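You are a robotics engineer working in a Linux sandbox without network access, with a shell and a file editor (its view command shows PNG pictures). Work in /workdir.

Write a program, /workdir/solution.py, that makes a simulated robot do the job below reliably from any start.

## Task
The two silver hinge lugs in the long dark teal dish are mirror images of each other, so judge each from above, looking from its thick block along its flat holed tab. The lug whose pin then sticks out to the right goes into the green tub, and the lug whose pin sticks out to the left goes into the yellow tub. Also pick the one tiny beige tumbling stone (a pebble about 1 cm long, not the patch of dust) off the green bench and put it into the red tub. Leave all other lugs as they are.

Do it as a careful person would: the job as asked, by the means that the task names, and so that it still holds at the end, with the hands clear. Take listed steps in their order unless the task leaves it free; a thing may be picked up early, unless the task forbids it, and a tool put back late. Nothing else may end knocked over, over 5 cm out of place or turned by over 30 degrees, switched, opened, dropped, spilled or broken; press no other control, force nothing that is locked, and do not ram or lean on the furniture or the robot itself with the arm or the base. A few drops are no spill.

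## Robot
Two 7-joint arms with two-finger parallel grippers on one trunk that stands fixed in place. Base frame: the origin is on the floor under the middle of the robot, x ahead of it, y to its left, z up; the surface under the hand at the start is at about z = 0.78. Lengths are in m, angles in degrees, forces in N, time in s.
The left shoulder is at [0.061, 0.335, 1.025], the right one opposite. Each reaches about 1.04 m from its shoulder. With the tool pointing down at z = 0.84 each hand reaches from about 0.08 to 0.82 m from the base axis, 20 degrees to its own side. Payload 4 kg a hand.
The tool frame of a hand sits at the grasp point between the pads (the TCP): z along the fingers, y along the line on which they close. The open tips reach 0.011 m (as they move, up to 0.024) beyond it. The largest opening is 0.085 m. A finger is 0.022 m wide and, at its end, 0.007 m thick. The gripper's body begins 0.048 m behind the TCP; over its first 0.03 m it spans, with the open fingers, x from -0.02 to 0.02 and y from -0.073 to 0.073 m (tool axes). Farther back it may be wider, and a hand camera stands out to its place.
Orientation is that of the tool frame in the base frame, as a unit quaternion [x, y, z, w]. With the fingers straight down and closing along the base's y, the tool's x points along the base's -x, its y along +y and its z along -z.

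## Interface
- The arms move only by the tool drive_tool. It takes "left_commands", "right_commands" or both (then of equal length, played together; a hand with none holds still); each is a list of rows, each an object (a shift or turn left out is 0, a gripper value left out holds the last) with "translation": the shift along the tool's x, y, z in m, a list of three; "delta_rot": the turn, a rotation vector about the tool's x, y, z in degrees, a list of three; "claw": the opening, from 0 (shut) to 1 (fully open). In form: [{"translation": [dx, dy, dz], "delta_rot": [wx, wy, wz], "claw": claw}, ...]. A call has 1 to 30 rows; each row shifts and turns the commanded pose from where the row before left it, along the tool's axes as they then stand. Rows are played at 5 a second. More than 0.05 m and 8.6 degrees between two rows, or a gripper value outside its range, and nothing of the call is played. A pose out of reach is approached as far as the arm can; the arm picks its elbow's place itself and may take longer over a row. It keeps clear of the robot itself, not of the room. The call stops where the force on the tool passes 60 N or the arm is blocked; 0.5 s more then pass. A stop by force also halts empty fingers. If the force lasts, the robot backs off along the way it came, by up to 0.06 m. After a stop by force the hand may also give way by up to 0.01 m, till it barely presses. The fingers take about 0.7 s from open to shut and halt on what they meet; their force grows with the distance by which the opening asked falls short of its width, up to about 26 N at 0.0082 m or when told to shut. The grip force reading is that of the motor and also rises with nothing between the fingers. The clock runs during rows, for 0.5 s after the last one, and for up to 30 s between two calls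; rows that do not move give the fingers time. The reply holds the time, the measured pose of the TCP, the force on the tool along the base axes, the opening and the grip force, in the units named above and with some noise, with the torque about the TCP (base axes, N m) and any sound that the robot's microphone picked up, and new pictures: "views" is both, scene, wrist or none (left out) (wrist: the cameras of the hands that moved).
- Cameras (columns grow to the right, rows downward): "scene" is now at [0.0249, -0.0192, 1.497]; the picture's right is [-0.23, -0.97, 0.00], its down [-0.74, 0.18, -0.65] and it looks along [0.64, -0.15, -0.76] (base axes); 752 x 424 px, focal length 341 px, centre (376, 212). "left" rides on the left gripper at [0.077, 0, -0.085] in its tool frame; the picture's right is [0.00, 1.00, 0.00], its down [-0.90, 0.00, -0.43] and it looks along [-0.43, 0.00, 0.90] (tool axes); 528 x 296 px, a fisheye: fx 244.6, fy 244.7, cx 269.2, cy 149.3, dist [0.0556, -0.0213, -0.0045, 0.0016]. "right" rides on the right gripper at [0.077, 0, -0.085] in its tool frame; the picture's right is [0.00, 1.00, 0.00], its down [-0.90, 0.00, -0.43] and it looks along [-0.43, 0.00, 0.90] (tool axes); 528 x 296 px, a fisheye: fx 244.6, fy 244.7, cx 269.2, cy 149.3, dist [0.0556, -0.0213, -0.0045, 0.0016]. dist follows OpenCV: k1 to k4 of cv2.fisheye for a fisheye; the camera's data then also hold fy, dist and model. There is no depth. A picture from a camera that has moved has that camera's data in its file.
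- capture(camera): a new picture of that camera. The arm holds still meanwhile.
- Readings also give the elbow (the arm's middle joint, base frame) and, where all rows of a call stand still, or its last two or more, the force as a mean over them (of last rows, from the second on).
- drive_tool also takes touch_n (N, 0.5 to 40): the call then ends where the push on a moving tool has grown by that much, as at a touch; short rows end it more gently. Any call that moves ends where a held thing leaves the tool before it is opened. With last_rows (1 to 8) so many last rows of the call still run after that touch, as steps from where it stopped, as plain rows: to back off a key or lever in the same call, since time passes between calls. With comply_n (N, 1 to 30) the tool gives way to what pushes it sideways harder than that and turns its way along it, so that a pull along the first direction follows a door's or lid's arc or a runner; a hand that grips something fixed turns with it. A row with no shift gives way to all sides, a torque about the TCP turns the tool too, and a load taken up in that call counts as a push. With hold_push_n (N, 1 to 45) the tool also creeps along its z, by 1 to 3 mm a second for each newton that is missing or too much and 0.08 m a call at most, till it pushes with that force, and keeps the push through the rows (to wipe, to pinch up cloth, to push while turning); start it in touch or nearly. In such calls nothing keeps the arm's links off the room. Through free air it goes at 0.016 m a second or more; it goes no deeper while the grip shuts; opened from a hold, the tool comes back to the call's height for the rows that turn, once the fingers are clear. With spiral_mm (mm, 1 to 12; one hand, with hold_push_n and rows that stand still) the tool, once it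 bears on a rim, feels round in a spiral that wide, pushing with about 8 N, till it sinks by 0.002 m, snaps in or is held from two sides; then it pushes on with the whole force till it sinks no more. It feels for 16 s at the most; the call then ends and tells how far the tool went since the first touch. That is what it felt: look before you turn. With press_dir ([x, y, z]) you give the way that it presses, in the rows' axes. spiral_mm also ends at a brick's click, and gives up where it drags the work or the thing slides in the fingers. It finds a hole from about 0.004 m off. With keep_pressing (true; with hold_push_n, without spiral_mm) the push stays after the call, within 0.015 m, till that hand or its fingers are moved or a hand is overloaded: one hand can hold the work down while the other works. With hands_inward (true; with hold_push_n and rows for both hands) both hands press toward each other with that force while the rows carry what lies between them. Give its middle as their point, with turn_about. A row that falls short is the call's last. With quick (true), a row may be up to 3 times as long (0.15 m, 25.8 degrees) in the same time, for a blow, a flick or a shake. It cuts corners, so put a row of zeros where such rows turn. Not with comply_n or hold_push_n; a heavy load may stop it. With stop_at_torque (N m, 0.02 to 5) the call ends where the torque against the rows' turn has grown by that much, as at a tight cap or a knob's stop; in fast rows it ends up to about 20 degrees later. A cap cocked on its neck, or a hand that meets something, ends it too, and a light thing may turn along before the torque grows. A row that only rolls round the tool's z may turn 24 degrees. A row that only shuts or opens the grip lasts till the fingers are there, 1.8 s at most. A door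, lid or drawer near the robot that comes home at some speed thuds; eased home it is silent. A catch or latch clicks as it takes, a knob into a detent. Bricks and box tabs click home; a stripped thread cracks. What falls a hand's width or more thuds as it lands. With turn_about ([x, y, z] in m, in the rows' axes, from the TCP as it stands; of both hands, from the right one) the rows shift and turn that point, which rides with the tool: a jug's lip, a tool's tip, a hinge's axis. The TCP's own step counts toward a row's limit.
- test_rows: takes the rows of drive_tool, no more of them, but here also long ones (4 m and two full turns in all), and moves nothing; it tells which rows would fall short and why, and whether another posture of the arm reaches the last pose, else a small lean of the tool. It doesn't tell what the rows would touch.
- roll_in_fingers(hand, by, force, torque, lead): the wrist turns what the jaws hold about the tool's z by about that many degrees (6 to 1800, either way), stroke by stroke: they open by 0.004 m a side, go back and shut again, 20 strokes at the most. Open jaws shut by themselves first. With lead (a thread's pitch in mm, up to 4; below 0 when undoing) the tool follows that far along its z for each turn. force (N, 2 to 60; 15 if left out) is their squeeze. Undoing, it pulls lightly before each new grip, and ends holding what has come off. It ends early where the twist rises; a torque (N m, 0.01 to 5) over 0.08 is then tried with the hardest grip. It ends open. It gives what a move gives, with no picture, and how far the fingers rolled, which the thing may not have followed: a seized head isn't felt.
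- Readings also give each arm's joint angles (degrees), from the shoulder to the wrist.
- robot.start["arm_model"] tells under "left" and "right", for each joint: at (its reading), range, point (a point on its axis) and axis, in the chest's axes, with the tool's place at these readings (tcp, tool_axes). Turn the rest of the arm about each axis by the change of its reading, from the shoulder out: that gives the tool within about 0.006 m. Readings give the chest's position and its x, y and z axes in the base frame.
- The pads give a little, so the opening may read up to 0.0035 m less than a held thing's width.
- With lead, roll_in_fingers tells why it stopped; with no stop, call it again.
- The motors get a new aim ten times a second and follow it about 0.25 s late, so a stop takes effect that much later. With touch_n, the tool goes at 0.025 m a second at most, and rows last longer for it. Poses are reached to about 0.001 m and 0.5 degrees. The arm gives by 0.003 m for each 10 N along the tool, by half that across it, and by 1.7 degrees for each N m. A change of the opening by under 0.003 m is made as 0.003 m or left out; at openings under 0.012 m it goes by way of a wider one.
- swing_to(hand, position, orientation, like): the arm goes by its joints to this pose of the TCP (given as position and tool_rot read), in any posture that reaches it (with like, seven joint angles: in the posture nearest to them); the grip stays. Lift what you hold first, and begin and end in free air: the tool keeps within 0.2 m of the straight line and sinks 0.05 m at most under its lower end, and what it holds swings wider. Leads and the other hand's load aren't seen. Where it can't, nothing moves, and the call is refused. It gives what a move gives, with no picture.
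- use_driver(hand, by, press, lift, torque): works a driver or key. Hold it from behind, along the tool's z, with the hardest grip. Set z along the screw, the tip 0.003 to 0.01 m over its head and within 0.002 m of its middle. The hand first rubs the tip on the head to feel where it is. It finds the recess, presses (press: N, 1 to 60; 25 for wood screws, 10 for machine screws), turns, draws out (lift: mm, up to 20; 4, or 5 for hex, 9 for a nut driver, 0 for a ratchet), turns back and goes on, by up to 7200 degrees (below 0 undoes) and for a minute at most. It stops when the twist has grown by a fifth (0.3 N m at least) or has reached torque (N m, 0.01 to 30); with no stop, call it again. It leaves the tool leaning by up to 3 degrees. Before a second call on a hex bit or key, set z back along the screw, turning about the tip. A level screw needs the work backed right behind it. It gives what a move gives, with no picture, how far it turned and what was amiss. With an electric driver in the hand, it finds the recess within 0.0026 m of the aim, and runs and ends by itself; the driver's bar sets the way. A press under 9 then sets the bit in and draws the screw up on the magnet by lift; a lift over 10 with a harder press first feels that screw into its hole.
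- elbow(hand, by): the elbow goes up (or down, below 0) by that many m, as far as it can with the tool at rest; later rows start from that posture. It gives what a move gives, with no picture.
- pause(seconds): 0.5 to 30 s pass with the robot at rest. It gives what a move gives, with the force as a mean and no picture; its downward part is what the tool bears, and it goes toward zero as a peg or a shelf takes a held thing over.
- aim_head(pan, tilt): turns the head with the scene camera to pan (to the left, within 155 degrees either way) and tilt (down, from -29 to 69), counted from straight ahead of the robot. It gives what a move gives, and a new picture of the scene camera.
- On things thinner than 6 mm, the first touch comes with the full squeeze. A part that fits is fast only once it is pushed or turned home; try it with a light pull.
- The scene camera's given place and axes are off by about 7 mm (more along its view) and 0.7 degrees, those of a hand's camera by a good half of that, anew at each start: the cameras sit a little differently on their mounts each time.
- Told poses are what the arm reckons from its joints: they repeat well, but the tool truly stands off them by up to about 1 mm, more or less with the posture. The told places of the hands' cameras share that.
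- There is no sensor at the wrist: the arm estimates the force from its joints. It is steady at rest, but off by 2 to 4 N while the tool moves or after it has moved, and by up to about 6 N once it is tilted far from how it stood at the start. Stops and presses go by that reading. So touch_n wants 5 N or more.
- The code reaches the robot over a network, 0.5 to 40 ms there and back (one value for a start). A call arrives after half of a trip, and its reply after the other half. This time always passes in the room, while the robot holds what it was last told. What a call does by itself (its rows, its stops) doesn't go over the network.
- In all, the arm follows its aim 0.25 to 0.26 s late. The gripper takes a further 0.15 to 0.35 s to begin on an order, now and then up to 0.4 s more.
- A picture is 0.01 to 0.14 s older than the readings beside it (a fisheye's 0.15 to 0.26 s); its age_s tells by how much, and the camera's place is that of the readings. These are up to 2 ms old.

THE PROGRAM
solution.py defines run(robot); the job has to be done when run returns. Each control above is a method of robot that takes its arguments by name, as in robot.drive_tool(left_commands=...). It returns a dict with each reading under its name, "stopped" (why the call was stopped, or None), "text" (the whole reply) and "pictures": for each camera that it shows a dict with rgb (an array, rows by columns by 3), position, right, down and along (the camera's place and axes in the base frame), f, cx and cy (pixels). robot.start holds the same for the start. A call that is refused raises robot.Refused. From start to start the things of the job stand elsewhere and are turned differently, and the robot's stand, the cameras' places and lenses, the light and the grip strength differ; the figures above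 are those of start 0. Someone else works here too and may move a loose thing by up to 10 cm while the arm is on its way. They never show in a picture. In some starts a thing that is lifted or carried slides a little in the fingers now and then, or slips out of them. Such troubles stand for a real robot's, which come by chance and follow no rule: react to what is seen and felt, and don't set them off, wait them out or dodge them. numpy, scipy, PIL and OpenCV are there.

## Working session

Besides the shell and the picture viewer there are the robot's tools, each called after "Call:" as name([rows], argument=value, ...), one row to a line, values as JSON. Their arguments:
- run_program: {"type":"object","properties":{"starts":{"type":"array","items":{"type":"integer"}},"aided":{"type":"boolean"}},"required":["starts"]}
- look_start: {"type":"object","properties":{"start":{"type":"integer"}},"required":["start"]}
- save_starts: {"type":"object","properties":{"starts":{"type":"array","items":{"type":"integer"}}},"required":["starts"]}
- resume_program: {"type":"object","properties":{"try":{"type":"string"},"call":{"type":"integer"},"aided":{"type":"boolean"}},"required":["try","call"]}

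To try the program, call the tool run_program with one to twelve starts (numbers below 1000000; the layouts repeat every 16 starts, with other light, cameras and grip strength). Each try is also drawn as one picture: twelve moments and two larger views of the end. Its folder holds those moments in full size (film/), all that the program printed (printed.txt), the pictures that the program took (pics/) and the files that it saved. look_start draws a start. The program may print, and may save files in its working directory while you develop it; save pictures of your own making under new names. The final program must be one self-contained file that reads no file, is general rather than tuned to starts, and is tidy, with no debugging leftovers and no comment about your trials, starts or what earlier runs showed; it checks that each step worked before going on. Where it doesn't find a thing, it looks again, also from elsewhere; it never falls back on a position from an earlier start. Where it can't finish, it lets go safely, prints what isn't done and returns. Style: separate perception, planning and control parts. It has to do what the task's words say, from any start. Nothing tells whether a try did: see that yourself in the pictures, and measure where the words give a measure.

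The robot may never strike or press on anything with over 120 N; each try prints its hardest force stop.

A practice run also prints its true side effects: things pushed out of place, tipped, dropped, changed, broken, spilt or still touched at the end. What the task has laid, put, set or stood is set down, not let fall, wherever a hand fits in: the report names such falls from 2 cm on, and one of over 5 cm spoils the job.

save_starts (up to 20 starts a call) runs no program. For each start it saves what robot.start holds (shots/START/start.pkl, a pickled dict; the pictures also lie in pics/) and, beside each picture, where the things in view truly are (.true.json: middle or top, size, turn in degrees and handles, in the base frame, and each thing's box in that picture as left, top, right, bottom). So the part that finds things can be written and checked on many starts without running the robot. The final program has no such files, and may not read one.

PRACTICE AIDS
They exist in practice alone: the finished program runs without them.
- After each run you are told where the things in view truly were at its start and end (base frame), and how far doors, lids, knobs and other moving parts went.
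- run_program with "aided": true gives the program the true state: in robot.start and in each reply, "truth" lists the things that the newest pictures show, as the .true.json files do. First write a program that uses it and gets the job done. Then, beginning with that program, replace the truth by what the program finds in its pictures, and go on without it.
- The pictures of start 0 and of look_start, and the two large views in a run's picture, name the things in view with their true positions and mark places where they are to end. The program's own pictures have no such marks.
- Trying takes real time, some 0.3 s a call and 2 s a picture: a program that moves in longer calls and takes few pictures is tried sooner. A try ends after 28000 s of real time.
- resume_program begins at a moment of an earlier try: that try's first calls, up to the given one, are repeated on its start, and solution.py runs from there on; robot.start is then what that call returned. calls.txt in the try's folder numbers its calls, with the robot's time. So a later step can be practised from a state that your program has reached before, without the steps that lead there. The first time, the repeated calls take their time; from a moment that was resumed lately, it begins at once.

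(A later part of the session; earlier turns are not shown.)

View /tmp/sc0.png

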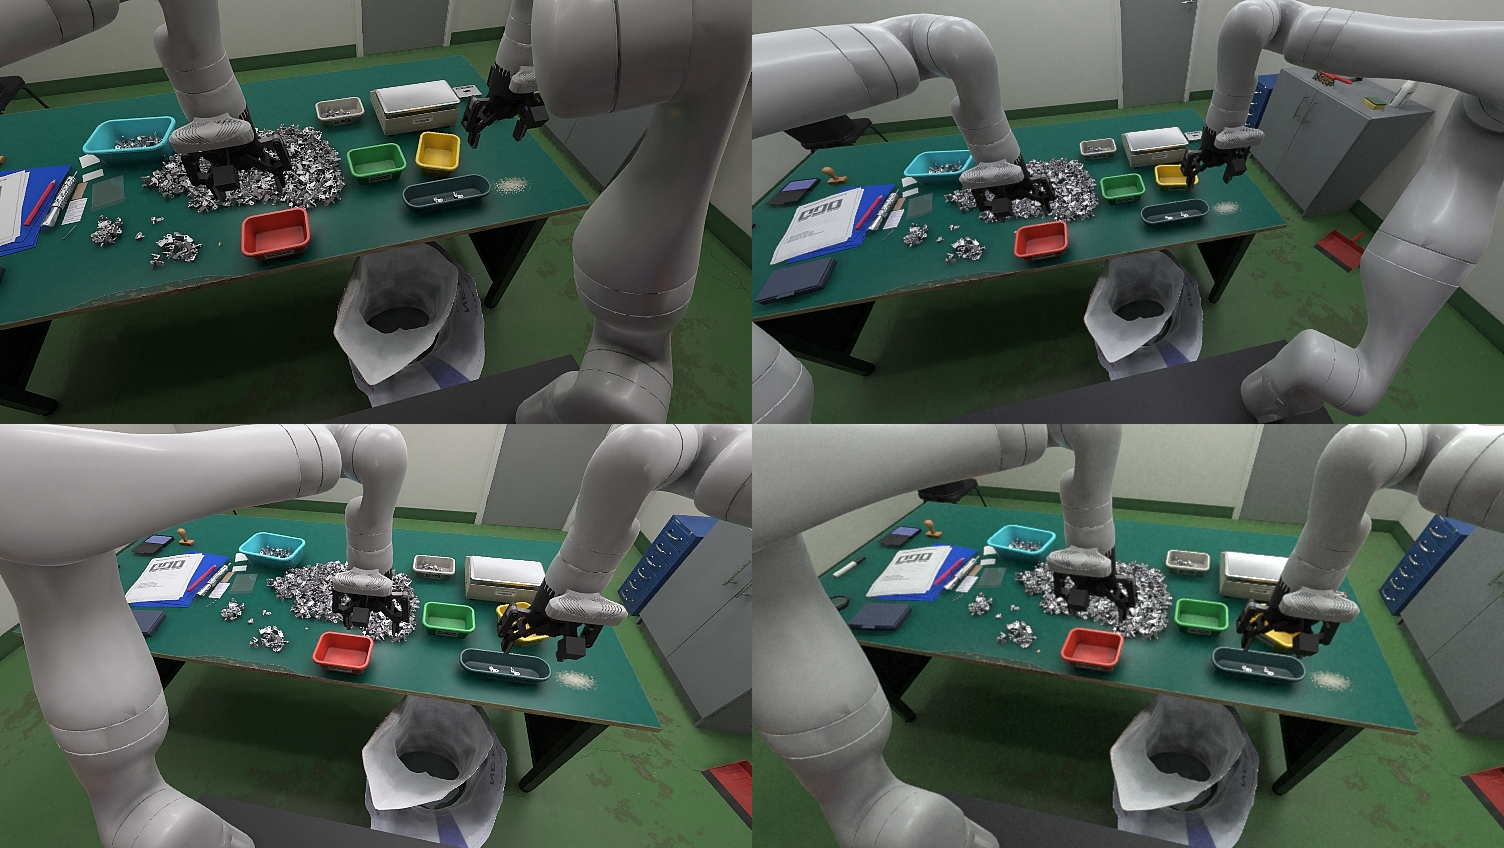

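View /tmp/sc1.png

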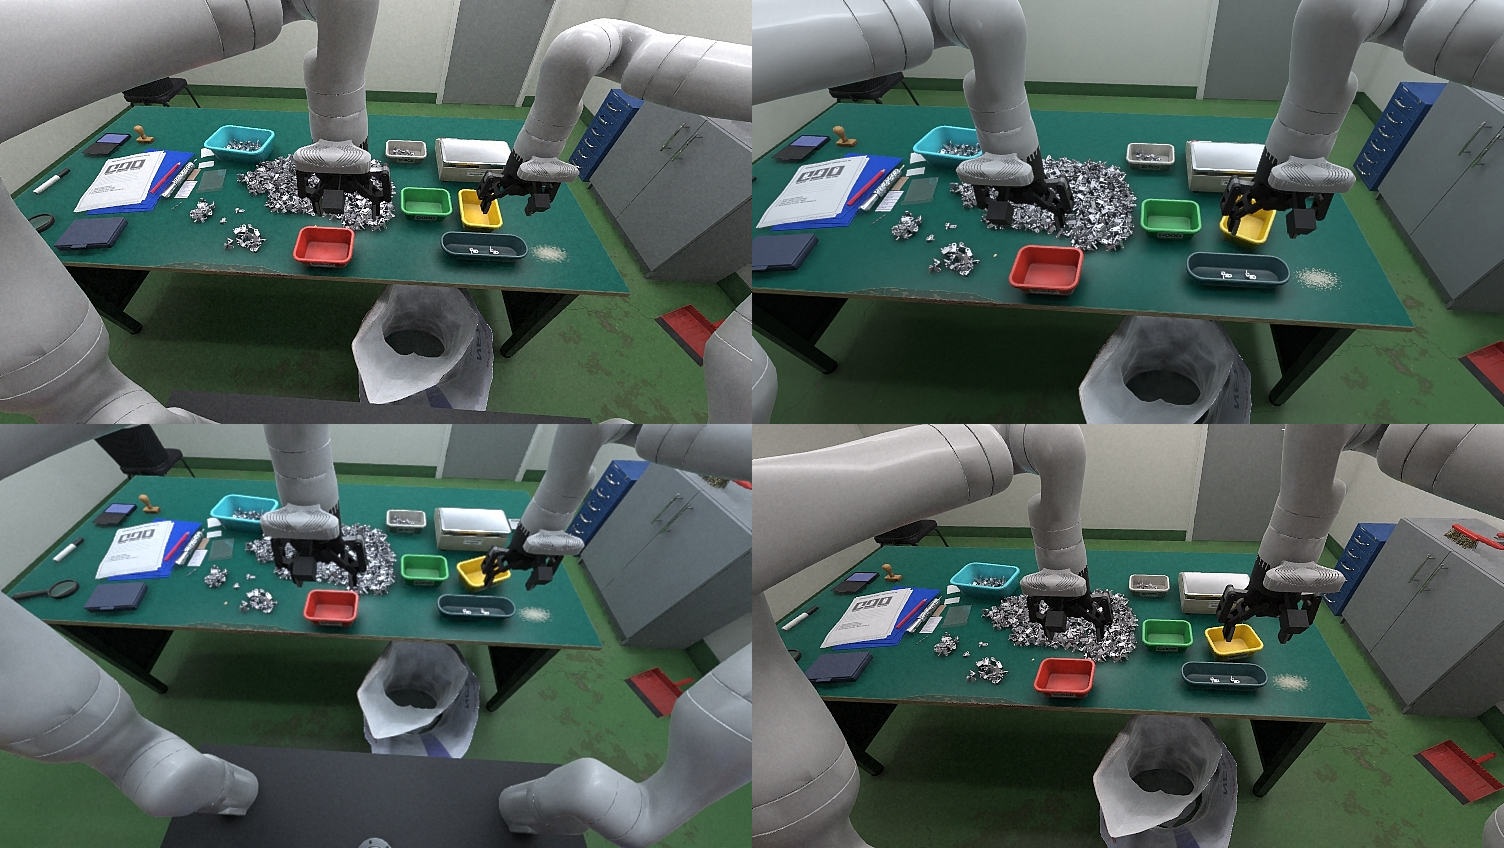

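View /tmp/sc3.png

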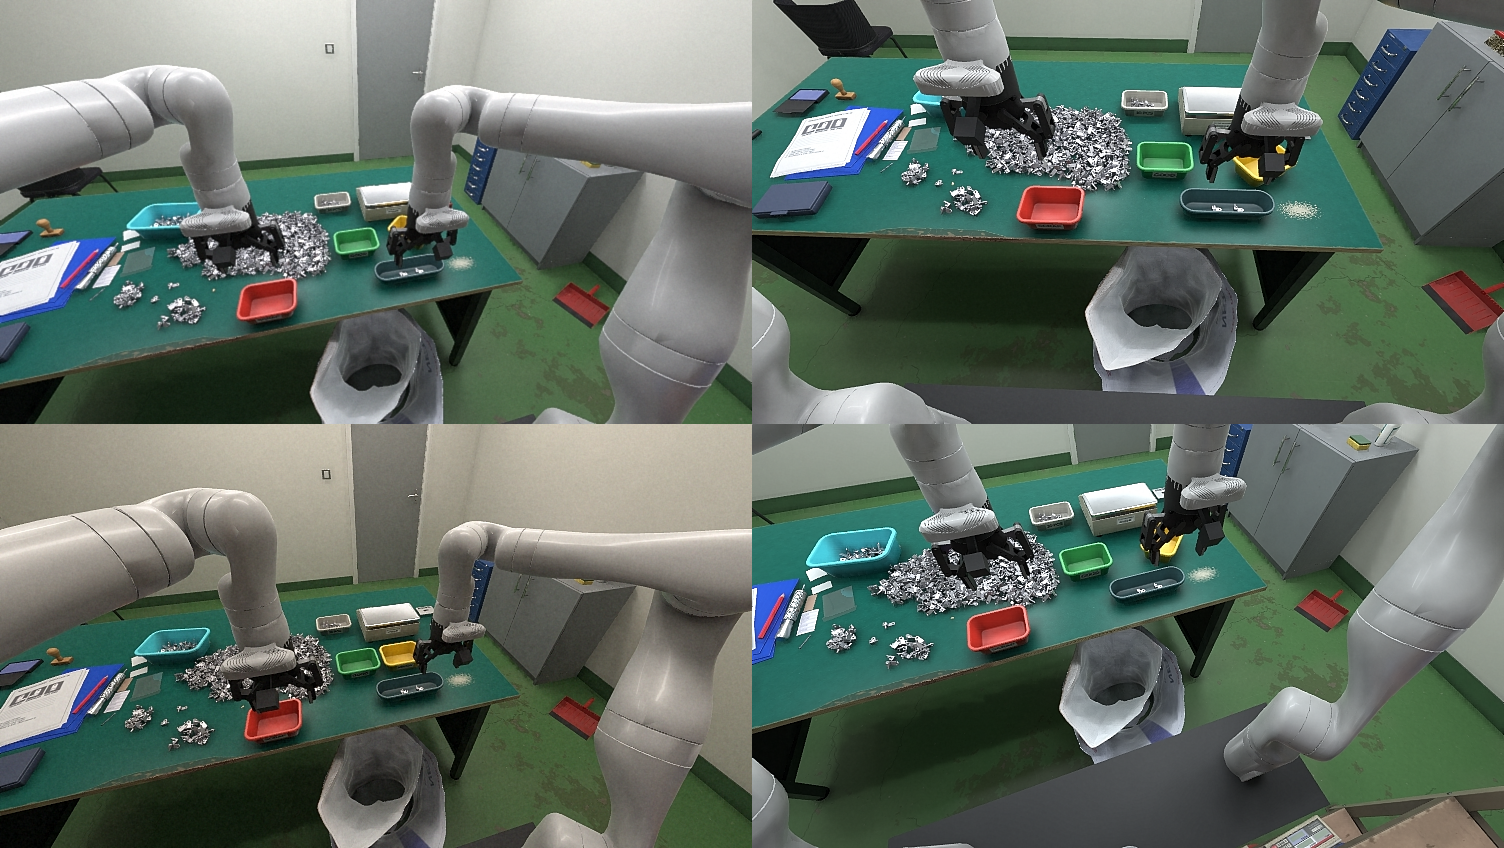

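```bash
cd /workdir; grep -l -i stone shots/*/pics/*.true.json; cat > geo.py <<'E'
import numpy as np, cv2, json, pickle
def project(p,P):
    d=np.asarray(P,float)-np.asarray(p['position'])
    x=d@np.asarray(p['right']);y=d@np.asarray(p['down']);z=d@np.asarray(p['along'])
    if p.get('model')=='fisheye':
        r=np.hypot(x,y);t=np.arctan2(r,z);k=p['dist']
        td=t*(1+k[0]*t**2+k[1]*t**4+k[2]*t**6+k[3]*t**8)
        s=td/np.maximum(r,1e-9)
        return np.stack([p['cx']+p['f']*x*s,p['cy']+p['fy']*y*s],-1)
    return np.stack([p['cx']+p['f']*x/z,p['cy']+p['f']*y/z],-1)
def ortho(p,x0,x1,y0,y1,z,res):
    xs=np.arange(x1,x0,-res);ys=np.arange(y1,y0,-res)
    X,Y=np.meshgrid(xs,ys,indexing='ij')
    uv=project(p,np.stack([X,Y,np.full_like(X,z)],-1)).astype(np.float32)
    return cv2.remap(p['rgb'],uv[...,0],uv[...,1],cv2.INTER_CUBIC)
def load(path):
    p=json.load(open(path.replace('.png','.json')))
    p['rgb']=cv2.imread(path)[...,::-1].copy()
    for k in ['position','right','down','along']: p[k]=np.array(p[k])
    return p
E
python3 -c "
from geo import *
ims=[]
for s in range(16):
    p=load(f'shots/{s}/pics/000_scene.png')
    ims.append(ortho(p,0.42,0.8,0.0,0.6,0.783,0.0015))
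    print(s,p['f'],p['position'])
W=np.vstack([np.hstack(ims[i*4:i*4+4]) for i in range(4)])
cv2.imwrite('/tmp/o.png',W[...,::-1])
"
```

```text
0 340.7 [ 0.0249 -0.0192  1.497 ]
1 259.9 [ 0.027  -0.0176  1.4995]
2 303.6 [0.0275 0.0154 1.4996]
3 312.7 [0.0278 0.0155 1.5001]
4 290.9 [0.0292 0.0052 1.5002]
5 348.0 [0.0315 0.0046 1.504 ]
6 277.3 [0.02   0.0042 1.4879]
7 302.1 [0.0332 0.0051 1.5071]
8 302.6 [ 0.0366 -0.0043  1.5141]
9 294.7 [0.0161 0.025  1.4881]
10 280.4 [0.0258 0.0016 1.495 ]
11 292.6 [2.1600e-02 1.1000e-03 1.4897e+00]
12 264.3 [ 0.0353 -0.0203  1.516 ]
13 332.6 [0.0248 0.0027 1.4937]
14 257.6 [ 0.0344 -0.0228  1.5153]
15 289.7 [ 0.0153 -0.0243  1.487 ]
```

View /tmp/o.png

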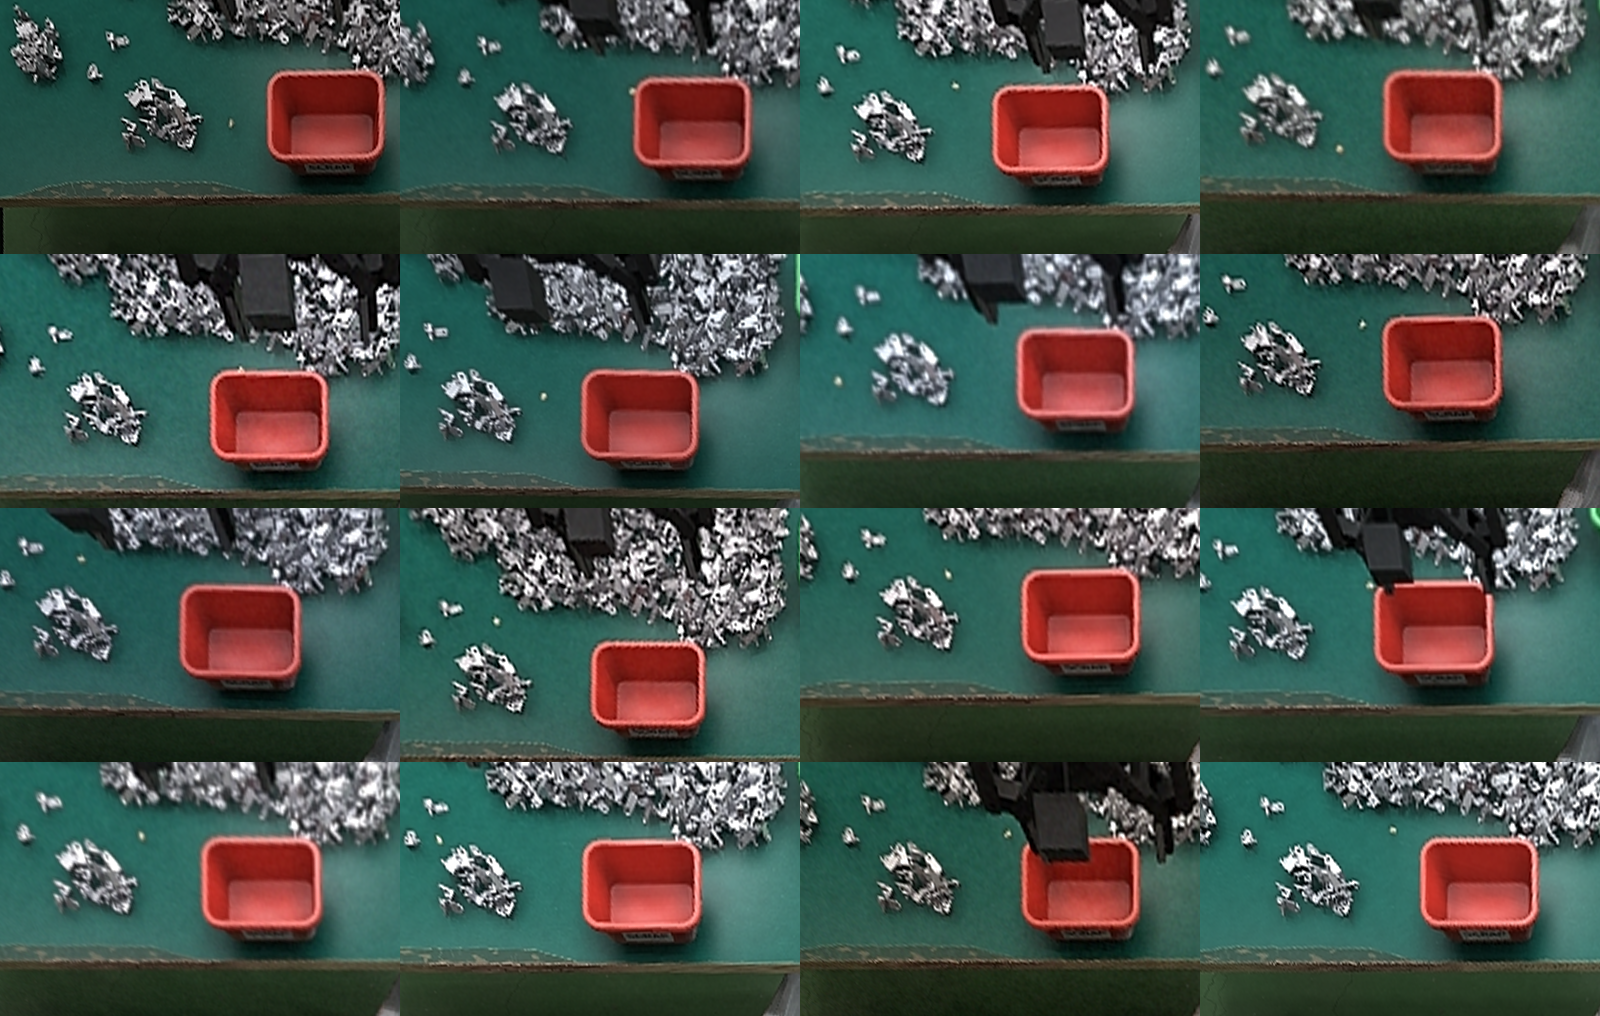

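```bash
cd /workdir; cat > explore1.py <<'E'
import numpy as np, pickle
from scipy.spatial.transform import Rotation as Rot
def R_down(yaw=0,pitch=0,roll=0):
    return Rot.from_euler('z',yaw,degrees=True)*Rot.from_euler('y',pitch,degrees=True)*Rot.from_euler('x',roll,degrees=True)*Rot.from_quat([0,1,0,0])
class A:
    def __init__(s,robot): s.r=robot; s.last=robot.start; s.log=[]
    def move(s,h,p,R,claw=None,views=None,step=0.04,**kw):
        p0=np.array(s.last[h+'_position']);R0=Rot.from_quat(s.last[h+'_tool_rot'])
        rv=(R0.inv()*R).as_rotvec()
        n=int(max(1,np.ceil(np.linalg.norm(p-p0)/step),np.ceil(np.degrees(np.linalg.norm(rv))/8)))
        rows=[]
        for i in range(n):
            Ri=R0*Rot.from_rotvec(rv*i/n)
            r={'translation':Ri.inv().apply((np.array(p)-p0)/n).tolist(),'delta_rot':np.degrees(rv/n).tolist()}
            if claw is not None: r['claw']=claw
            rows.append(r)
        s.last=s.r.drive_tool(**{h+'_commands':rows},**kw)
        print(h,np.round(p,4),s.last[h+'_position'],s.last['stopped'],s.last['time_s'],s.last[h+'_wrist_force'],s.last[h+'_gripper_width'],s.last[h+'_joint angles'])
        return s.last
    def cap(s,c):
        r=s.r.capture(camera=c); s.log.append(r); print(r['text'][:60], [ (t['name'],t['centre'],t['size'],t['yaw']) for t in r.get('truth',[]) if 'stone' in t['name']] if isinstance(r.get('truth'),list) else r.get('truth')); return r
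def run(robot):
    a=A(robot)
    T=robot.start['truth']
    if isinstance(T,dict): T=T['things']
    d=[t for t in T if 'dish' in t['name']][0]['centre']
    red=[t for t in T if 'scrap' in t['name']][0]['centre']
    a.move('right',np.array([d[0],d[1],0.95]),R_down());a.cap('right')
    a.move('right',np.array([d[0]+0.01,d[1]-0.01,0.87]),R_down());a.cap('right')
    a.move('right',np.array([d[0]+0.05,d[1]-0.01,0.87]),R_down());a.cap('right')
    a.move('right',np.array([d[0]+0.07,d[1]+0.02,0.87]),R_down());a.cap('right')
    a.move('right',np.array([d[0]+0.07,d[1]-0.04,0.87]),R_down());a.cap('right')
    a.move('right',np.array([d[0],d[1],0.87]),R_down(90));a.cap('right')
    a.move('right',np.array([d[0],d[1],0.95]),R_down(0));
    a.move('left',np.array([red[0]+0.02,red[1]+0.15,1.0]),R_down());a.cap('left')
    a.move('left',np.array([red[0]+0.04,red[1]+0.15,0.92]),R_down());a.cap('left')
    a.move('left',np.array([red[0]+0.04,red[1]+0.15,0.87]),R_down());a.cap('left')
    r=a.move('left',np.array([red[0]+0.04,red[1]+0.15,0.87]),R_down(),claw=0.3);a.cap('left')
    r=a.move('left',np.array([red[0]+0.04,red[1]+0.15,0.87]),R_down(),claw=0.0);a.cap('left')
    print(r['text']); print(r.keys())
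    a.cap('scene')
    pickle.dump(a.log,open('explore1.pkl','wb'))
E
cp explore1.py solution.py
```

```text
(no output)
```

Call:
run_program(starts=[0], aided=true)

```text
start 0: the program ran to its end; ended at 19 s after 24 calls; force stops 0; side effects: none; picture: runs/002_start0/film.png
truly, at the start (base frame, m): hinge lug middle [0.605, -0.32, 0.792], turned -90.0 degrees; good tub middle [0.77, -0.18, 0.807], turned -90.0 degrees; mirrored hinge lug middle [0.615, -0.38, 0.792], turned -90.0 degrees; mirror tub middle [0.766, -0.371, 0.807], turned -25.0 degrees; scrap tub middle [0.575, 0.12, 0.807], turned -90.0 degrees; dark teal weighing dish middle [0.61, -0.34, 0.802], turned -90.0 degrees; hinge lug middle [0.675, 0.048, 0.798], turned -35.0 degrees; hinge lug middle [0.679, 0.03, 0.793], turned -19.0 degrees; hinge lug middle [0.676, 0.06, 0.788], turned -56.0 degrees; hinge lug middle [0.689, 0.083, 0.794], turned -132.0 degrees; hinge lug middle [0.689, 0.018, 0.8], turned 131.0 degrees; hinge lug middle [0.69, -0.013, 0.808], turned 80.0 degrees; hinge lug middle [0.701, 0.06, 0.796], turned 23.0 degrees; hinge lug middle [0.686, 0.018, 0.79], turned -140.0 degrees; hinge lug middle [0.707, 0.032, 0.808], turned 140.0 degrees; hinge lug middle [0.713, 0.059, 0.793], turned 137.0 degrees
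truly, at the end (base frame, m): hinge lug middle [0.605, -0.32, 0.792], turned -90.0 degrees; good tub middle [0.77, -0.18, 0.807], turned -90.0 degrees; mirrored hinge lug middle [0.615, -0.38, 0.792], turned -90.0 degrees; mirror tub middle [0.766, -0.371, 0.807], turned -25.0 degrees; tumbling stone middle [0.606, 0.272, 0.783], turned 156.0 degrees; scrap tub middle [0.575, 0.12, 0.807], turned -90.0 degrees; hinge lug middle [0.603, 0.341, 0.799], turned -160.0 degrees; hinge lug middle [0.627, 0.348, 0.793], turned 38.0 degrees; hinge lug middle [0.615, 0.328, 0.79], turned -74.0 degrees; hinge lug middle [0.588, 0.333, 0.794], turned 135.0 degrees; hinge lug middle [0.617, 0.357, 0.807], turned 88.0 degrees; hinge lug middle [0.58, 0.338, 0.788], turned 67.0 degrees; hinge lug middle [0.633, 0.356, 0.782], turned 29.0 degrees; hinge lug middle [0.584, 0.347, 0.792], turned -84.0 degrees; hinge lug middle [0.606, 0.363, 0.788], turned 98.0 degrees; hinge lug middle [0.622, 0.368, 0.783], turned 34.0 degrees
 80.1, -26.8, 63.3, -68.8]
taken []
right [ 0.61 -0.34  0.95] [0.6103, -0.3403, 0.9502] None 12.7 [-1.0, -0.7, 0.4] 0.0851 [26.9, 45.6, 57.7, 73.2, -37.8, 80.6, -151.7]
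left [0.595 0.27  1.   ] [0.5958, 0.2703, 0.9995] None 14.6 [-0.8, -0.7, 0.4] 0.0851 [-5.0, 35.3, -21.1, 68.1, 12.1, 78.7, 165.2]
taken []
left [0.615 0.27  0.92 ] [0.6151, 0.2693, 0.9199] None 15.7 [-3.2, -2.4, 0.0] 0.0851 [-4.6, 41.4, -20.3, 72.3, 14.2, 68.7, 163.8]
taken [('tumbling stone', [0.606, 0.272, 0.783], [0.01, 0.007, 0.006], 156.0)]
left [0.615 0.27  0.87 ] [0.615, 0.2711, 0.8702] None 16.6 [-0.9, -2.7, 0.8] 0.0851 [-3.9, 44.2, -18.2, 76.5, 14.4, 61.6, 163.6]
taken [('tumbling stone', [0.606, 0.272, 0.783], [0.01, 0.007, 0.006], 156.0)]
left [0.615 0.27  0.87 ] [0.6147, 0.2699, 0.8702] None 17.9 [0.2, -2.5, 0.6] 0.0253 [-3.8, 44.2, -18.3, 76.5, 14.4, 61.5, 163.5]
taken [('tumbling stone', [0.606, 0.272, 0.783], [0.01, 0.007, 0.006], 156.0)]
left [0.615 0.27  0.87 ] [0.6154, 0.2698, 0.87] None 19.0 [-0.9, -3.4, 0.1] 0.0 [-3.8, 44.3, -18.3, 76.4, 14.4, 61.6, 163.5]
taken [('tumbling stone', [0.606, 0.272, 0.783], [0.01, 0.007, 0.006], 156.0)]
time_s: 19.0
left_position: [0.6154, 0.2698, 0.87]
left_tool_rot: [0.0, 1.0, 0.0, 0.0]
left_wrist_force: [-0.9, -3.4, 0.1]
left_torque: [0.43, -0.26, 0.0]
left_gripper_width: 0.0
left_gripper_force: 20.0
left_joint angles: [-3.8, 44.3, -18.3, 76.4, 14.4, 61.6, 163.5]
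left_elbow: [0.3509, 0.355, 1.3277]
right_position: [0.6104, -0.3402, 0.9499]
right_tool_rot: [-0.002, 1.0, 0.001, -0.001]
right_wrist_force: [-0.6, -0.2, 0.9]
right_torque: [-0.13, -0.45, 0.08]
right_gripper_width: 0.0851
right_gripper_force: 0.0
right_joint angles: [26.9, 45.7, 57.6, 73.2, -37.8, 80.7, -151.6]
right_elbow: [0.3361, -0.1999, 1.3148]
left joints allow a turn about the tool's z of: [40.0, -360.0]
chest position: [-0.0001, -0.0, 1.0247]
chest axes: [[1.0, 0.0, 0.0], [0.0, 1.0, 0.0], [0.0, 0.0, 1.0]]
head pan, tilt: [-13.4, 49.1]
dict_keys(['stopped', 'text', 'time_s', 'left_position', 'left_tool_rot', 'left_wrist_force', 'left_torque', 'left_gripper_width', 'left_gripper_force', 'left_joint angles', 'left_elbow', 'right_position', 'right_tool_rot', 'right_wrist_force', 'right_torque', 'right_gripper_width', 'right_gripper_force', 'right_joint angles', 'right_elbow', "left joints allow a turn about the tool's z of", 'chest position', 'chest axes', 'head pan, tilt', 'truth', 'pictures'])
taken [('tumbling stone', [0.606, 0.272, 0.783], [0.01, 0.007, 0.006], 156.0)]
```

```bash
cd /workdir; ls runs/002_start0 runs/002_start0/pics; head -20 runs/002_start0/printed.txt; cat runs/002_start0/calls.txt | cut -c1-200; python3 -c "
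import cv2,glob,numpy as np
for h in ['right','left']:
    fs=sorted(f for f in glob.glob(f'runs/002_start0/pics/*{h}.png') if '000' not in f)
    ims=[cv2.resize(cv2.imread(f),None,fx=1.5,fy=1.5,interpolation=cv2.INTER_CUBIC) for f in fs]
    while len(ims)%2: ims.append(ims[0]*0)
    cv2.imwrite(f'/tmp/{h}.png',np.vstack([np.hstack(ims[i:i+2]) for i in range(0,len(ims),2)]))
"
```

```text
runs/002_start0:
calls.txt
explore1.pkl
film
film.png
pics
printed.txt
solution.py

runs/002_start0/pics:
000_left.json
000_left.png
000_right.json
000_right.png
000_scene.json
000_scene.png
002_right.json
002_right.png
004_right.json
004_right.png
007_right.json
007_right.png
009_right.json
009_right.png
011_right.json
011_right.png
013_right.json
013_right.png
017_left.json
017_left.png
019_left.json
019_left.png
021_left.json
021_left.png
024_left.json
024_left.png
026_left.json
026_left.png
027_scene.json
027_scene.png
right [ 0.61 -0.34  0.95] [0.6101, -0.3395, 0.9508] None 2.3 [-0.3, 0.0, 1.9] 0.0851 [26.9, 45.4, 57.3, 73.3, -37.4, 80.4, -152.1]
taken []
right [ 0.62 -0.35  0.87] [0.6197, -0.3504, 0.8694] None 4.2 [-0.8, -0.7, 2.0] 0.0851 [24.6, 51.3, 53.7, 77.9, -41.6, 71.3, -148.3]
taken []
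right [ 0.66 -0.35  0.87] [0.6599, -0.3502, 0.869] None 5.1 [-1.6, 0.1, 2.2] 0.0851 [20.9, 55.6, 52.5, 66.9, -42.3, 76.3, -152.2]
taken []
right [ 0.68 -0.32  0.87] [0.681, -0.3196, 0.8712] None 5.8 [-0.2, 0.1, 1.5] 0.0851 [21.8, 57.7, 52.1, 60.7, -42.6, 79.0, -157.4]
taken []
right [ 0.68 -0.38  0.87] [0.6789, -0.3799, 0.8694] None 6.7 [-0.8, 0.8, 2.3] 0.0851 [16.2, 57.9, 52.7, 61.2, -43.9, 78.9, -150.7]
taken []
right [ 0.61 -0.34  0.87] [0.6105, -0.34, 0.8694] None 9.6 [-0.2, -0.4, 1.7] 0.0851 [18.2, 44.8, 35.3, 80.1, -26.8, 63.3, -68.8]
taken []
right [ 0.61 -0.34  0.95] [0.6103, -0.3403, 0.9502] None 12.7 [-1.0, -0.7, 0.4] 0.0851 [26.9, 45.6, 57.7, 73.2, -37.8, 80.6, -151.7]
left [0.595 0.27  1.   ] [0.5958, 0.2703, 0.9995] None 14.6 [-0.8, -0.7, 0.4] 0.0851 [-5.0, 35.3, -21.1, 68.1, 12.1, 78.7, 165.2]
taken []
left [0.615 0.27  0.92 ] [0.6151, 0.2693, 0.9199] None 15.7 [-3.2, -2.4, 0.0] 0.0851 [-4.6, 41.4, -20.3, 72.3, 14.2, 68.7, 163.8]
taken [('tumbling stone', [0.606, 0.272, 0.783], [0.01, 0.007, 0.006], 156.0)]
left [0.615 0.27  0.87 ] [0.615, 0.2711, 0.8702] None 16.6 [-0.9, -2.7, 0.8] 0.0851 [-3.9, 44.2, -18.2, 76.5, 14.4, 61.6, 163.6]
taken [('tumbling stone', [0.606, 0.272, 0.783], [0.01, 0.007, 0.006], 156.0)]
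left [0.615 0.27  0.87 ] [0.6147, 0.2699, 0.8702] None 17.9 [0.2, -2.5, 0.6] 0.0253 [-3.8, 44.2, -18.3, 76.5, 14.4, 61.5, 163.5]
1 2.3 s drive_tool
2 2.3 s capture
3 4.2 s drive_tool
4 4.2 s capture
5 5.1 s drive_tool
6 5.1 s capture
7 5.8 s drive_tool
8 5.8 s capture
9 6.7 s drive_tool
10 6.7 s capture
11 9.6 s drive_tool
12 9.6 s capture
13 12.7 s drive_tool
14 14.6 s drive_tool
15 14.6 s capture
16 15.7 s drive_tool
17 15.7 s capture
18 16.6 s drive_tool
19 16.6 s capture
20 17.9 s drive_tool
21 17.9 s capture
22 19.0 s drive_tool
23 19.0 s capture
24 19.0 s capture
```

View /tmp/right.png

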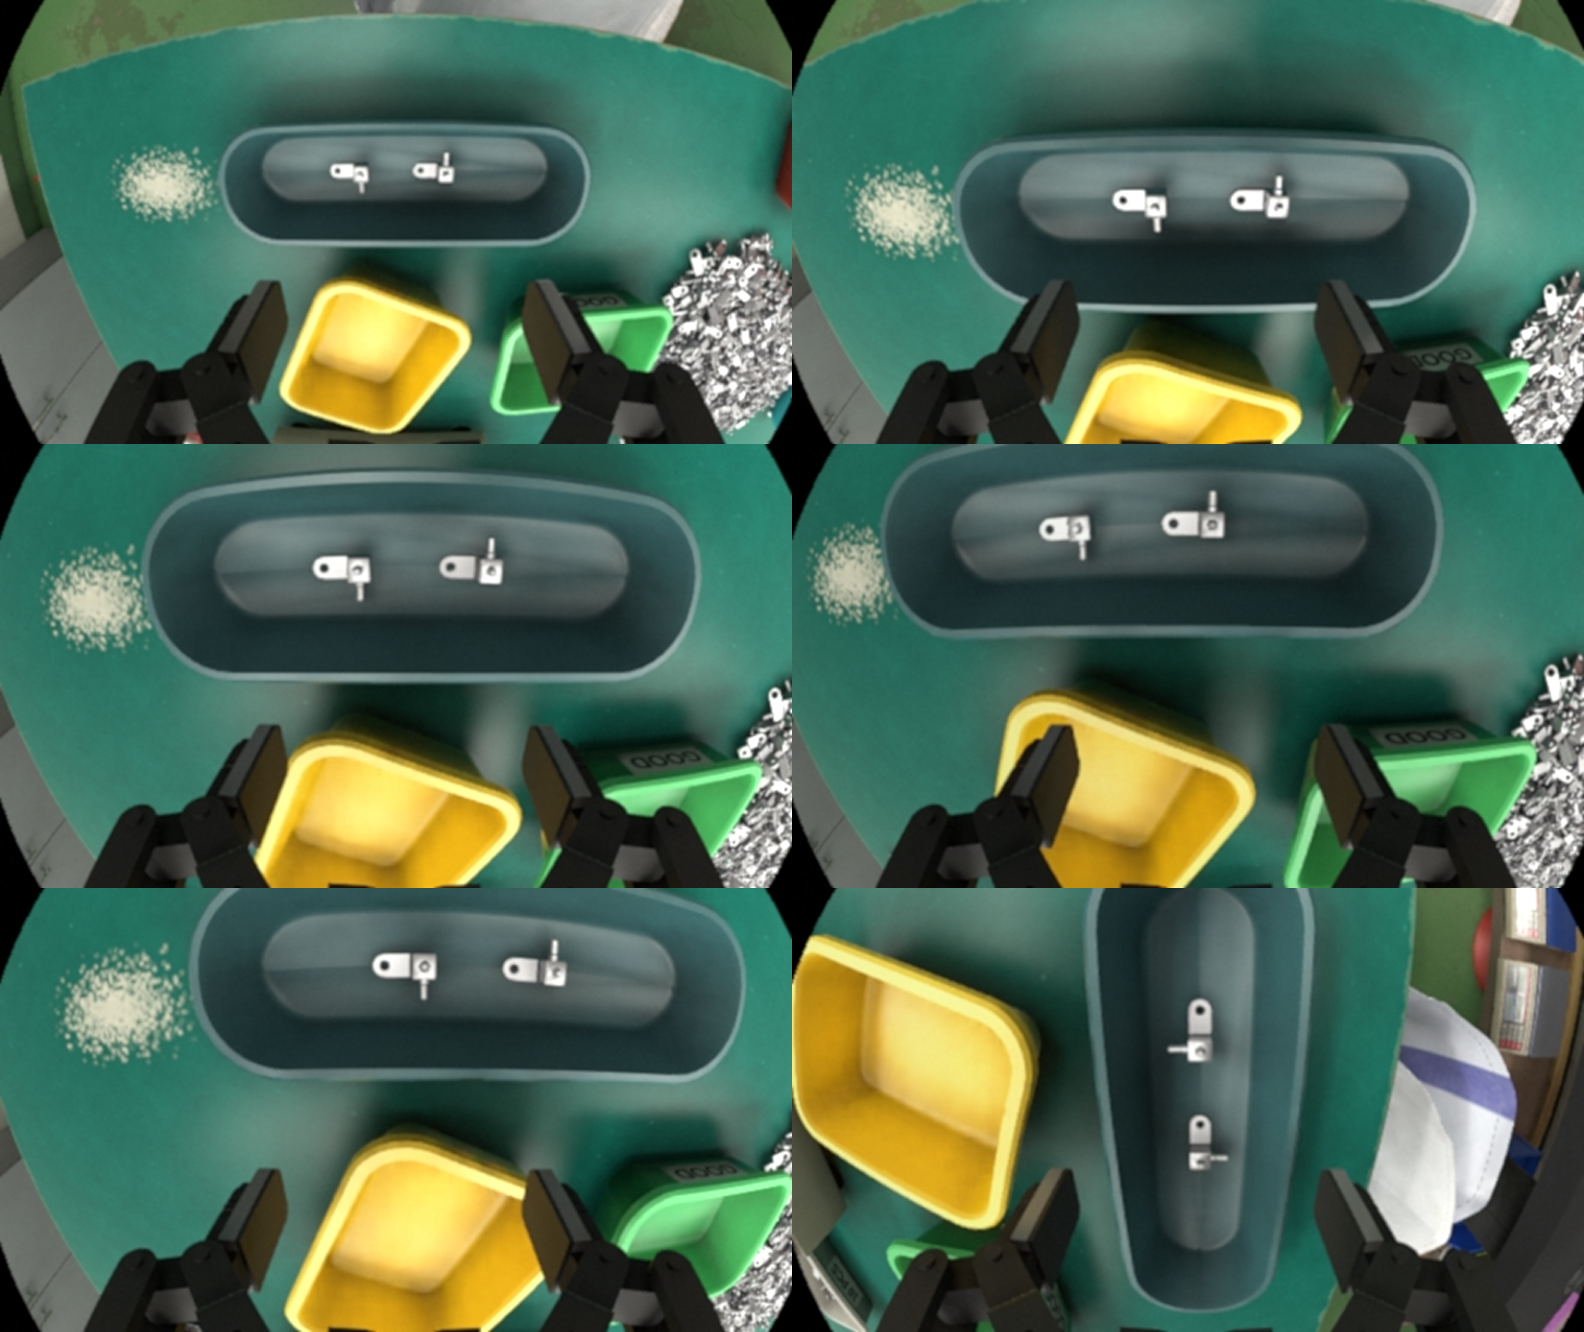

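View /tmp/left.png

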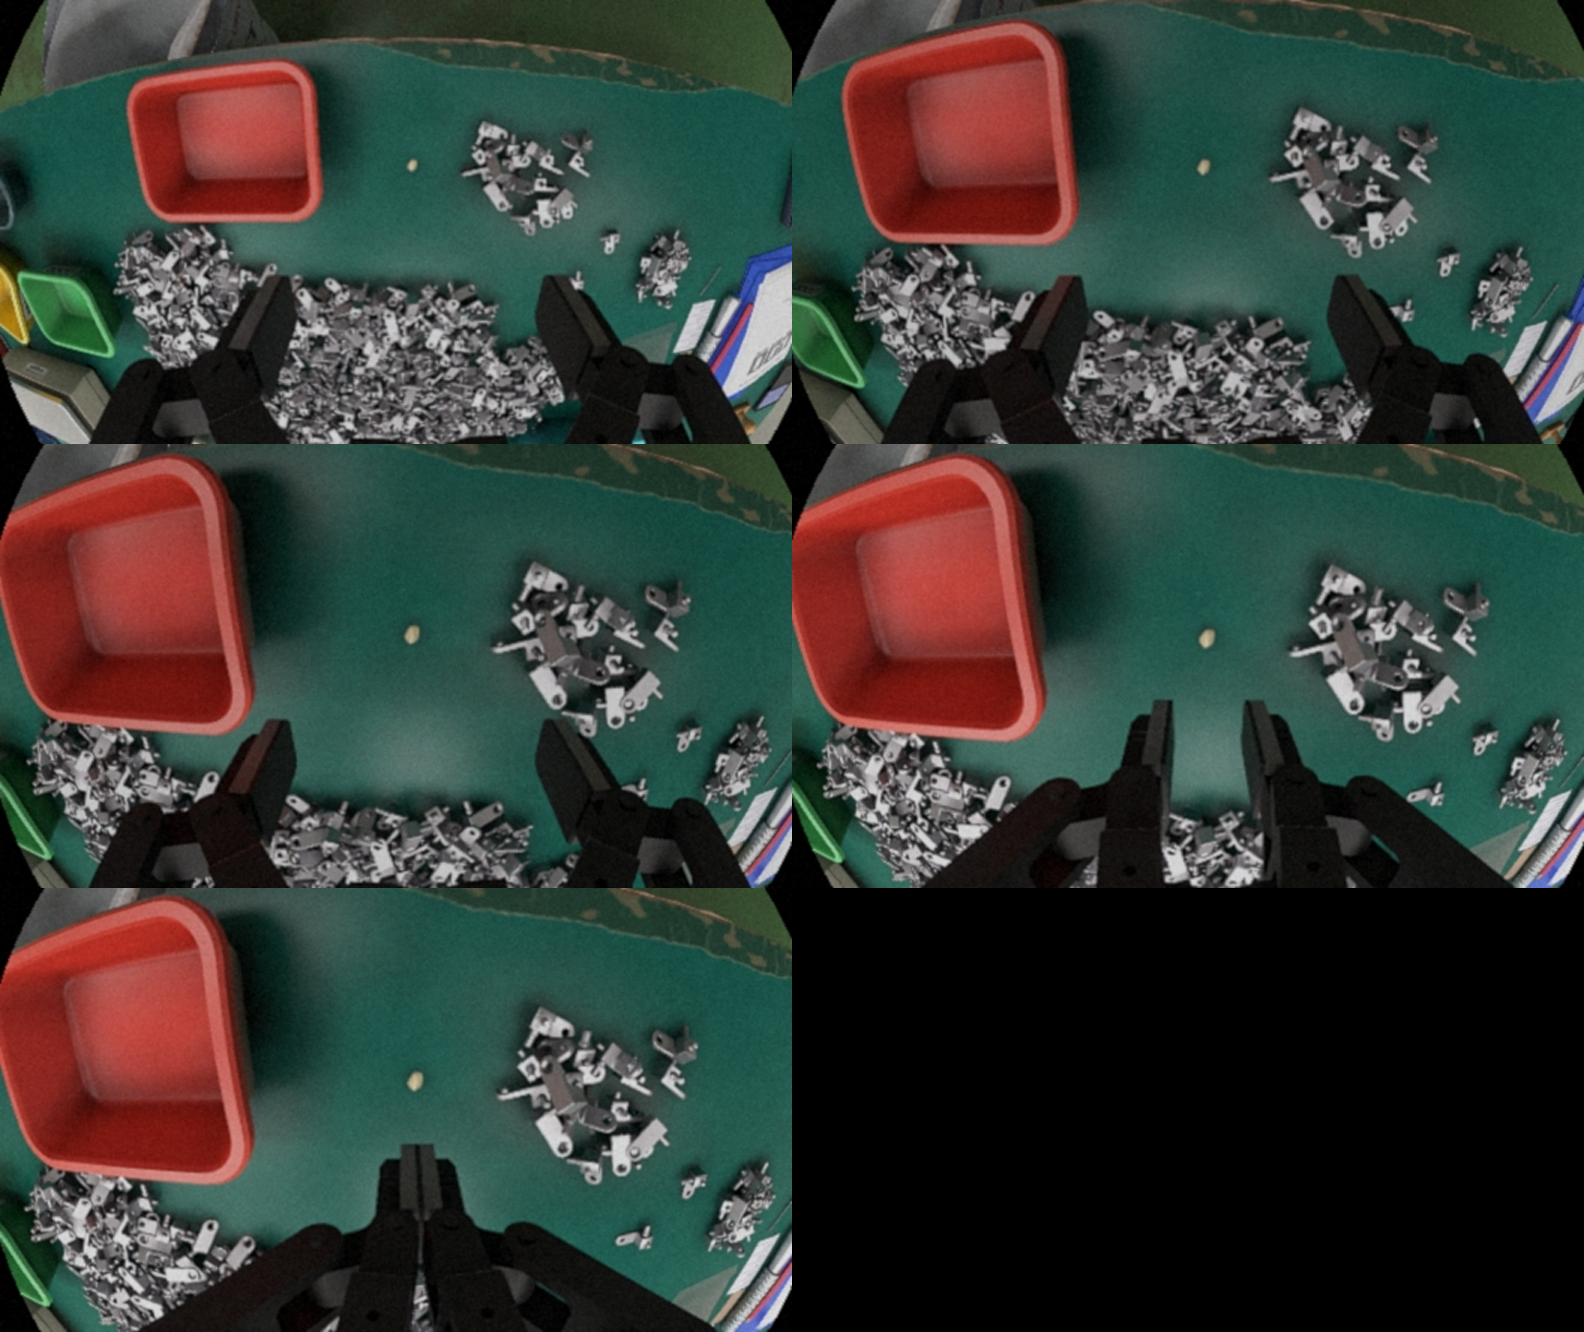

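```bash
cd /workdir; python3 -c "
from geo import *
ims=[]
for n in ['004','007','009','011','013']:
    p=load(f'runs/002_start0/pics/{n}_right.png')
    print(p['position'])
    im=ortho(p,0.58,0.64,-0.405,-0.295,0.786,0.00015)
    ims.append(im)
ims.append(ims[0]*0)
W=np.vstack([np.hstack(ims[i*2:i*2+2]) for i in range(3)])
cv2.imwrite('/tmp/o.png',W[...,::-1])
"
```

```text
[ 0.5421 -0.3507  0.9539]
[ 0.5828 -0.3506  0.9539]
[ 0.6037 -0.3199  0.9558]
[ 0.6015 -0.3813  0.9537]
[ 0.6097 -0.417   0.954 ]
```

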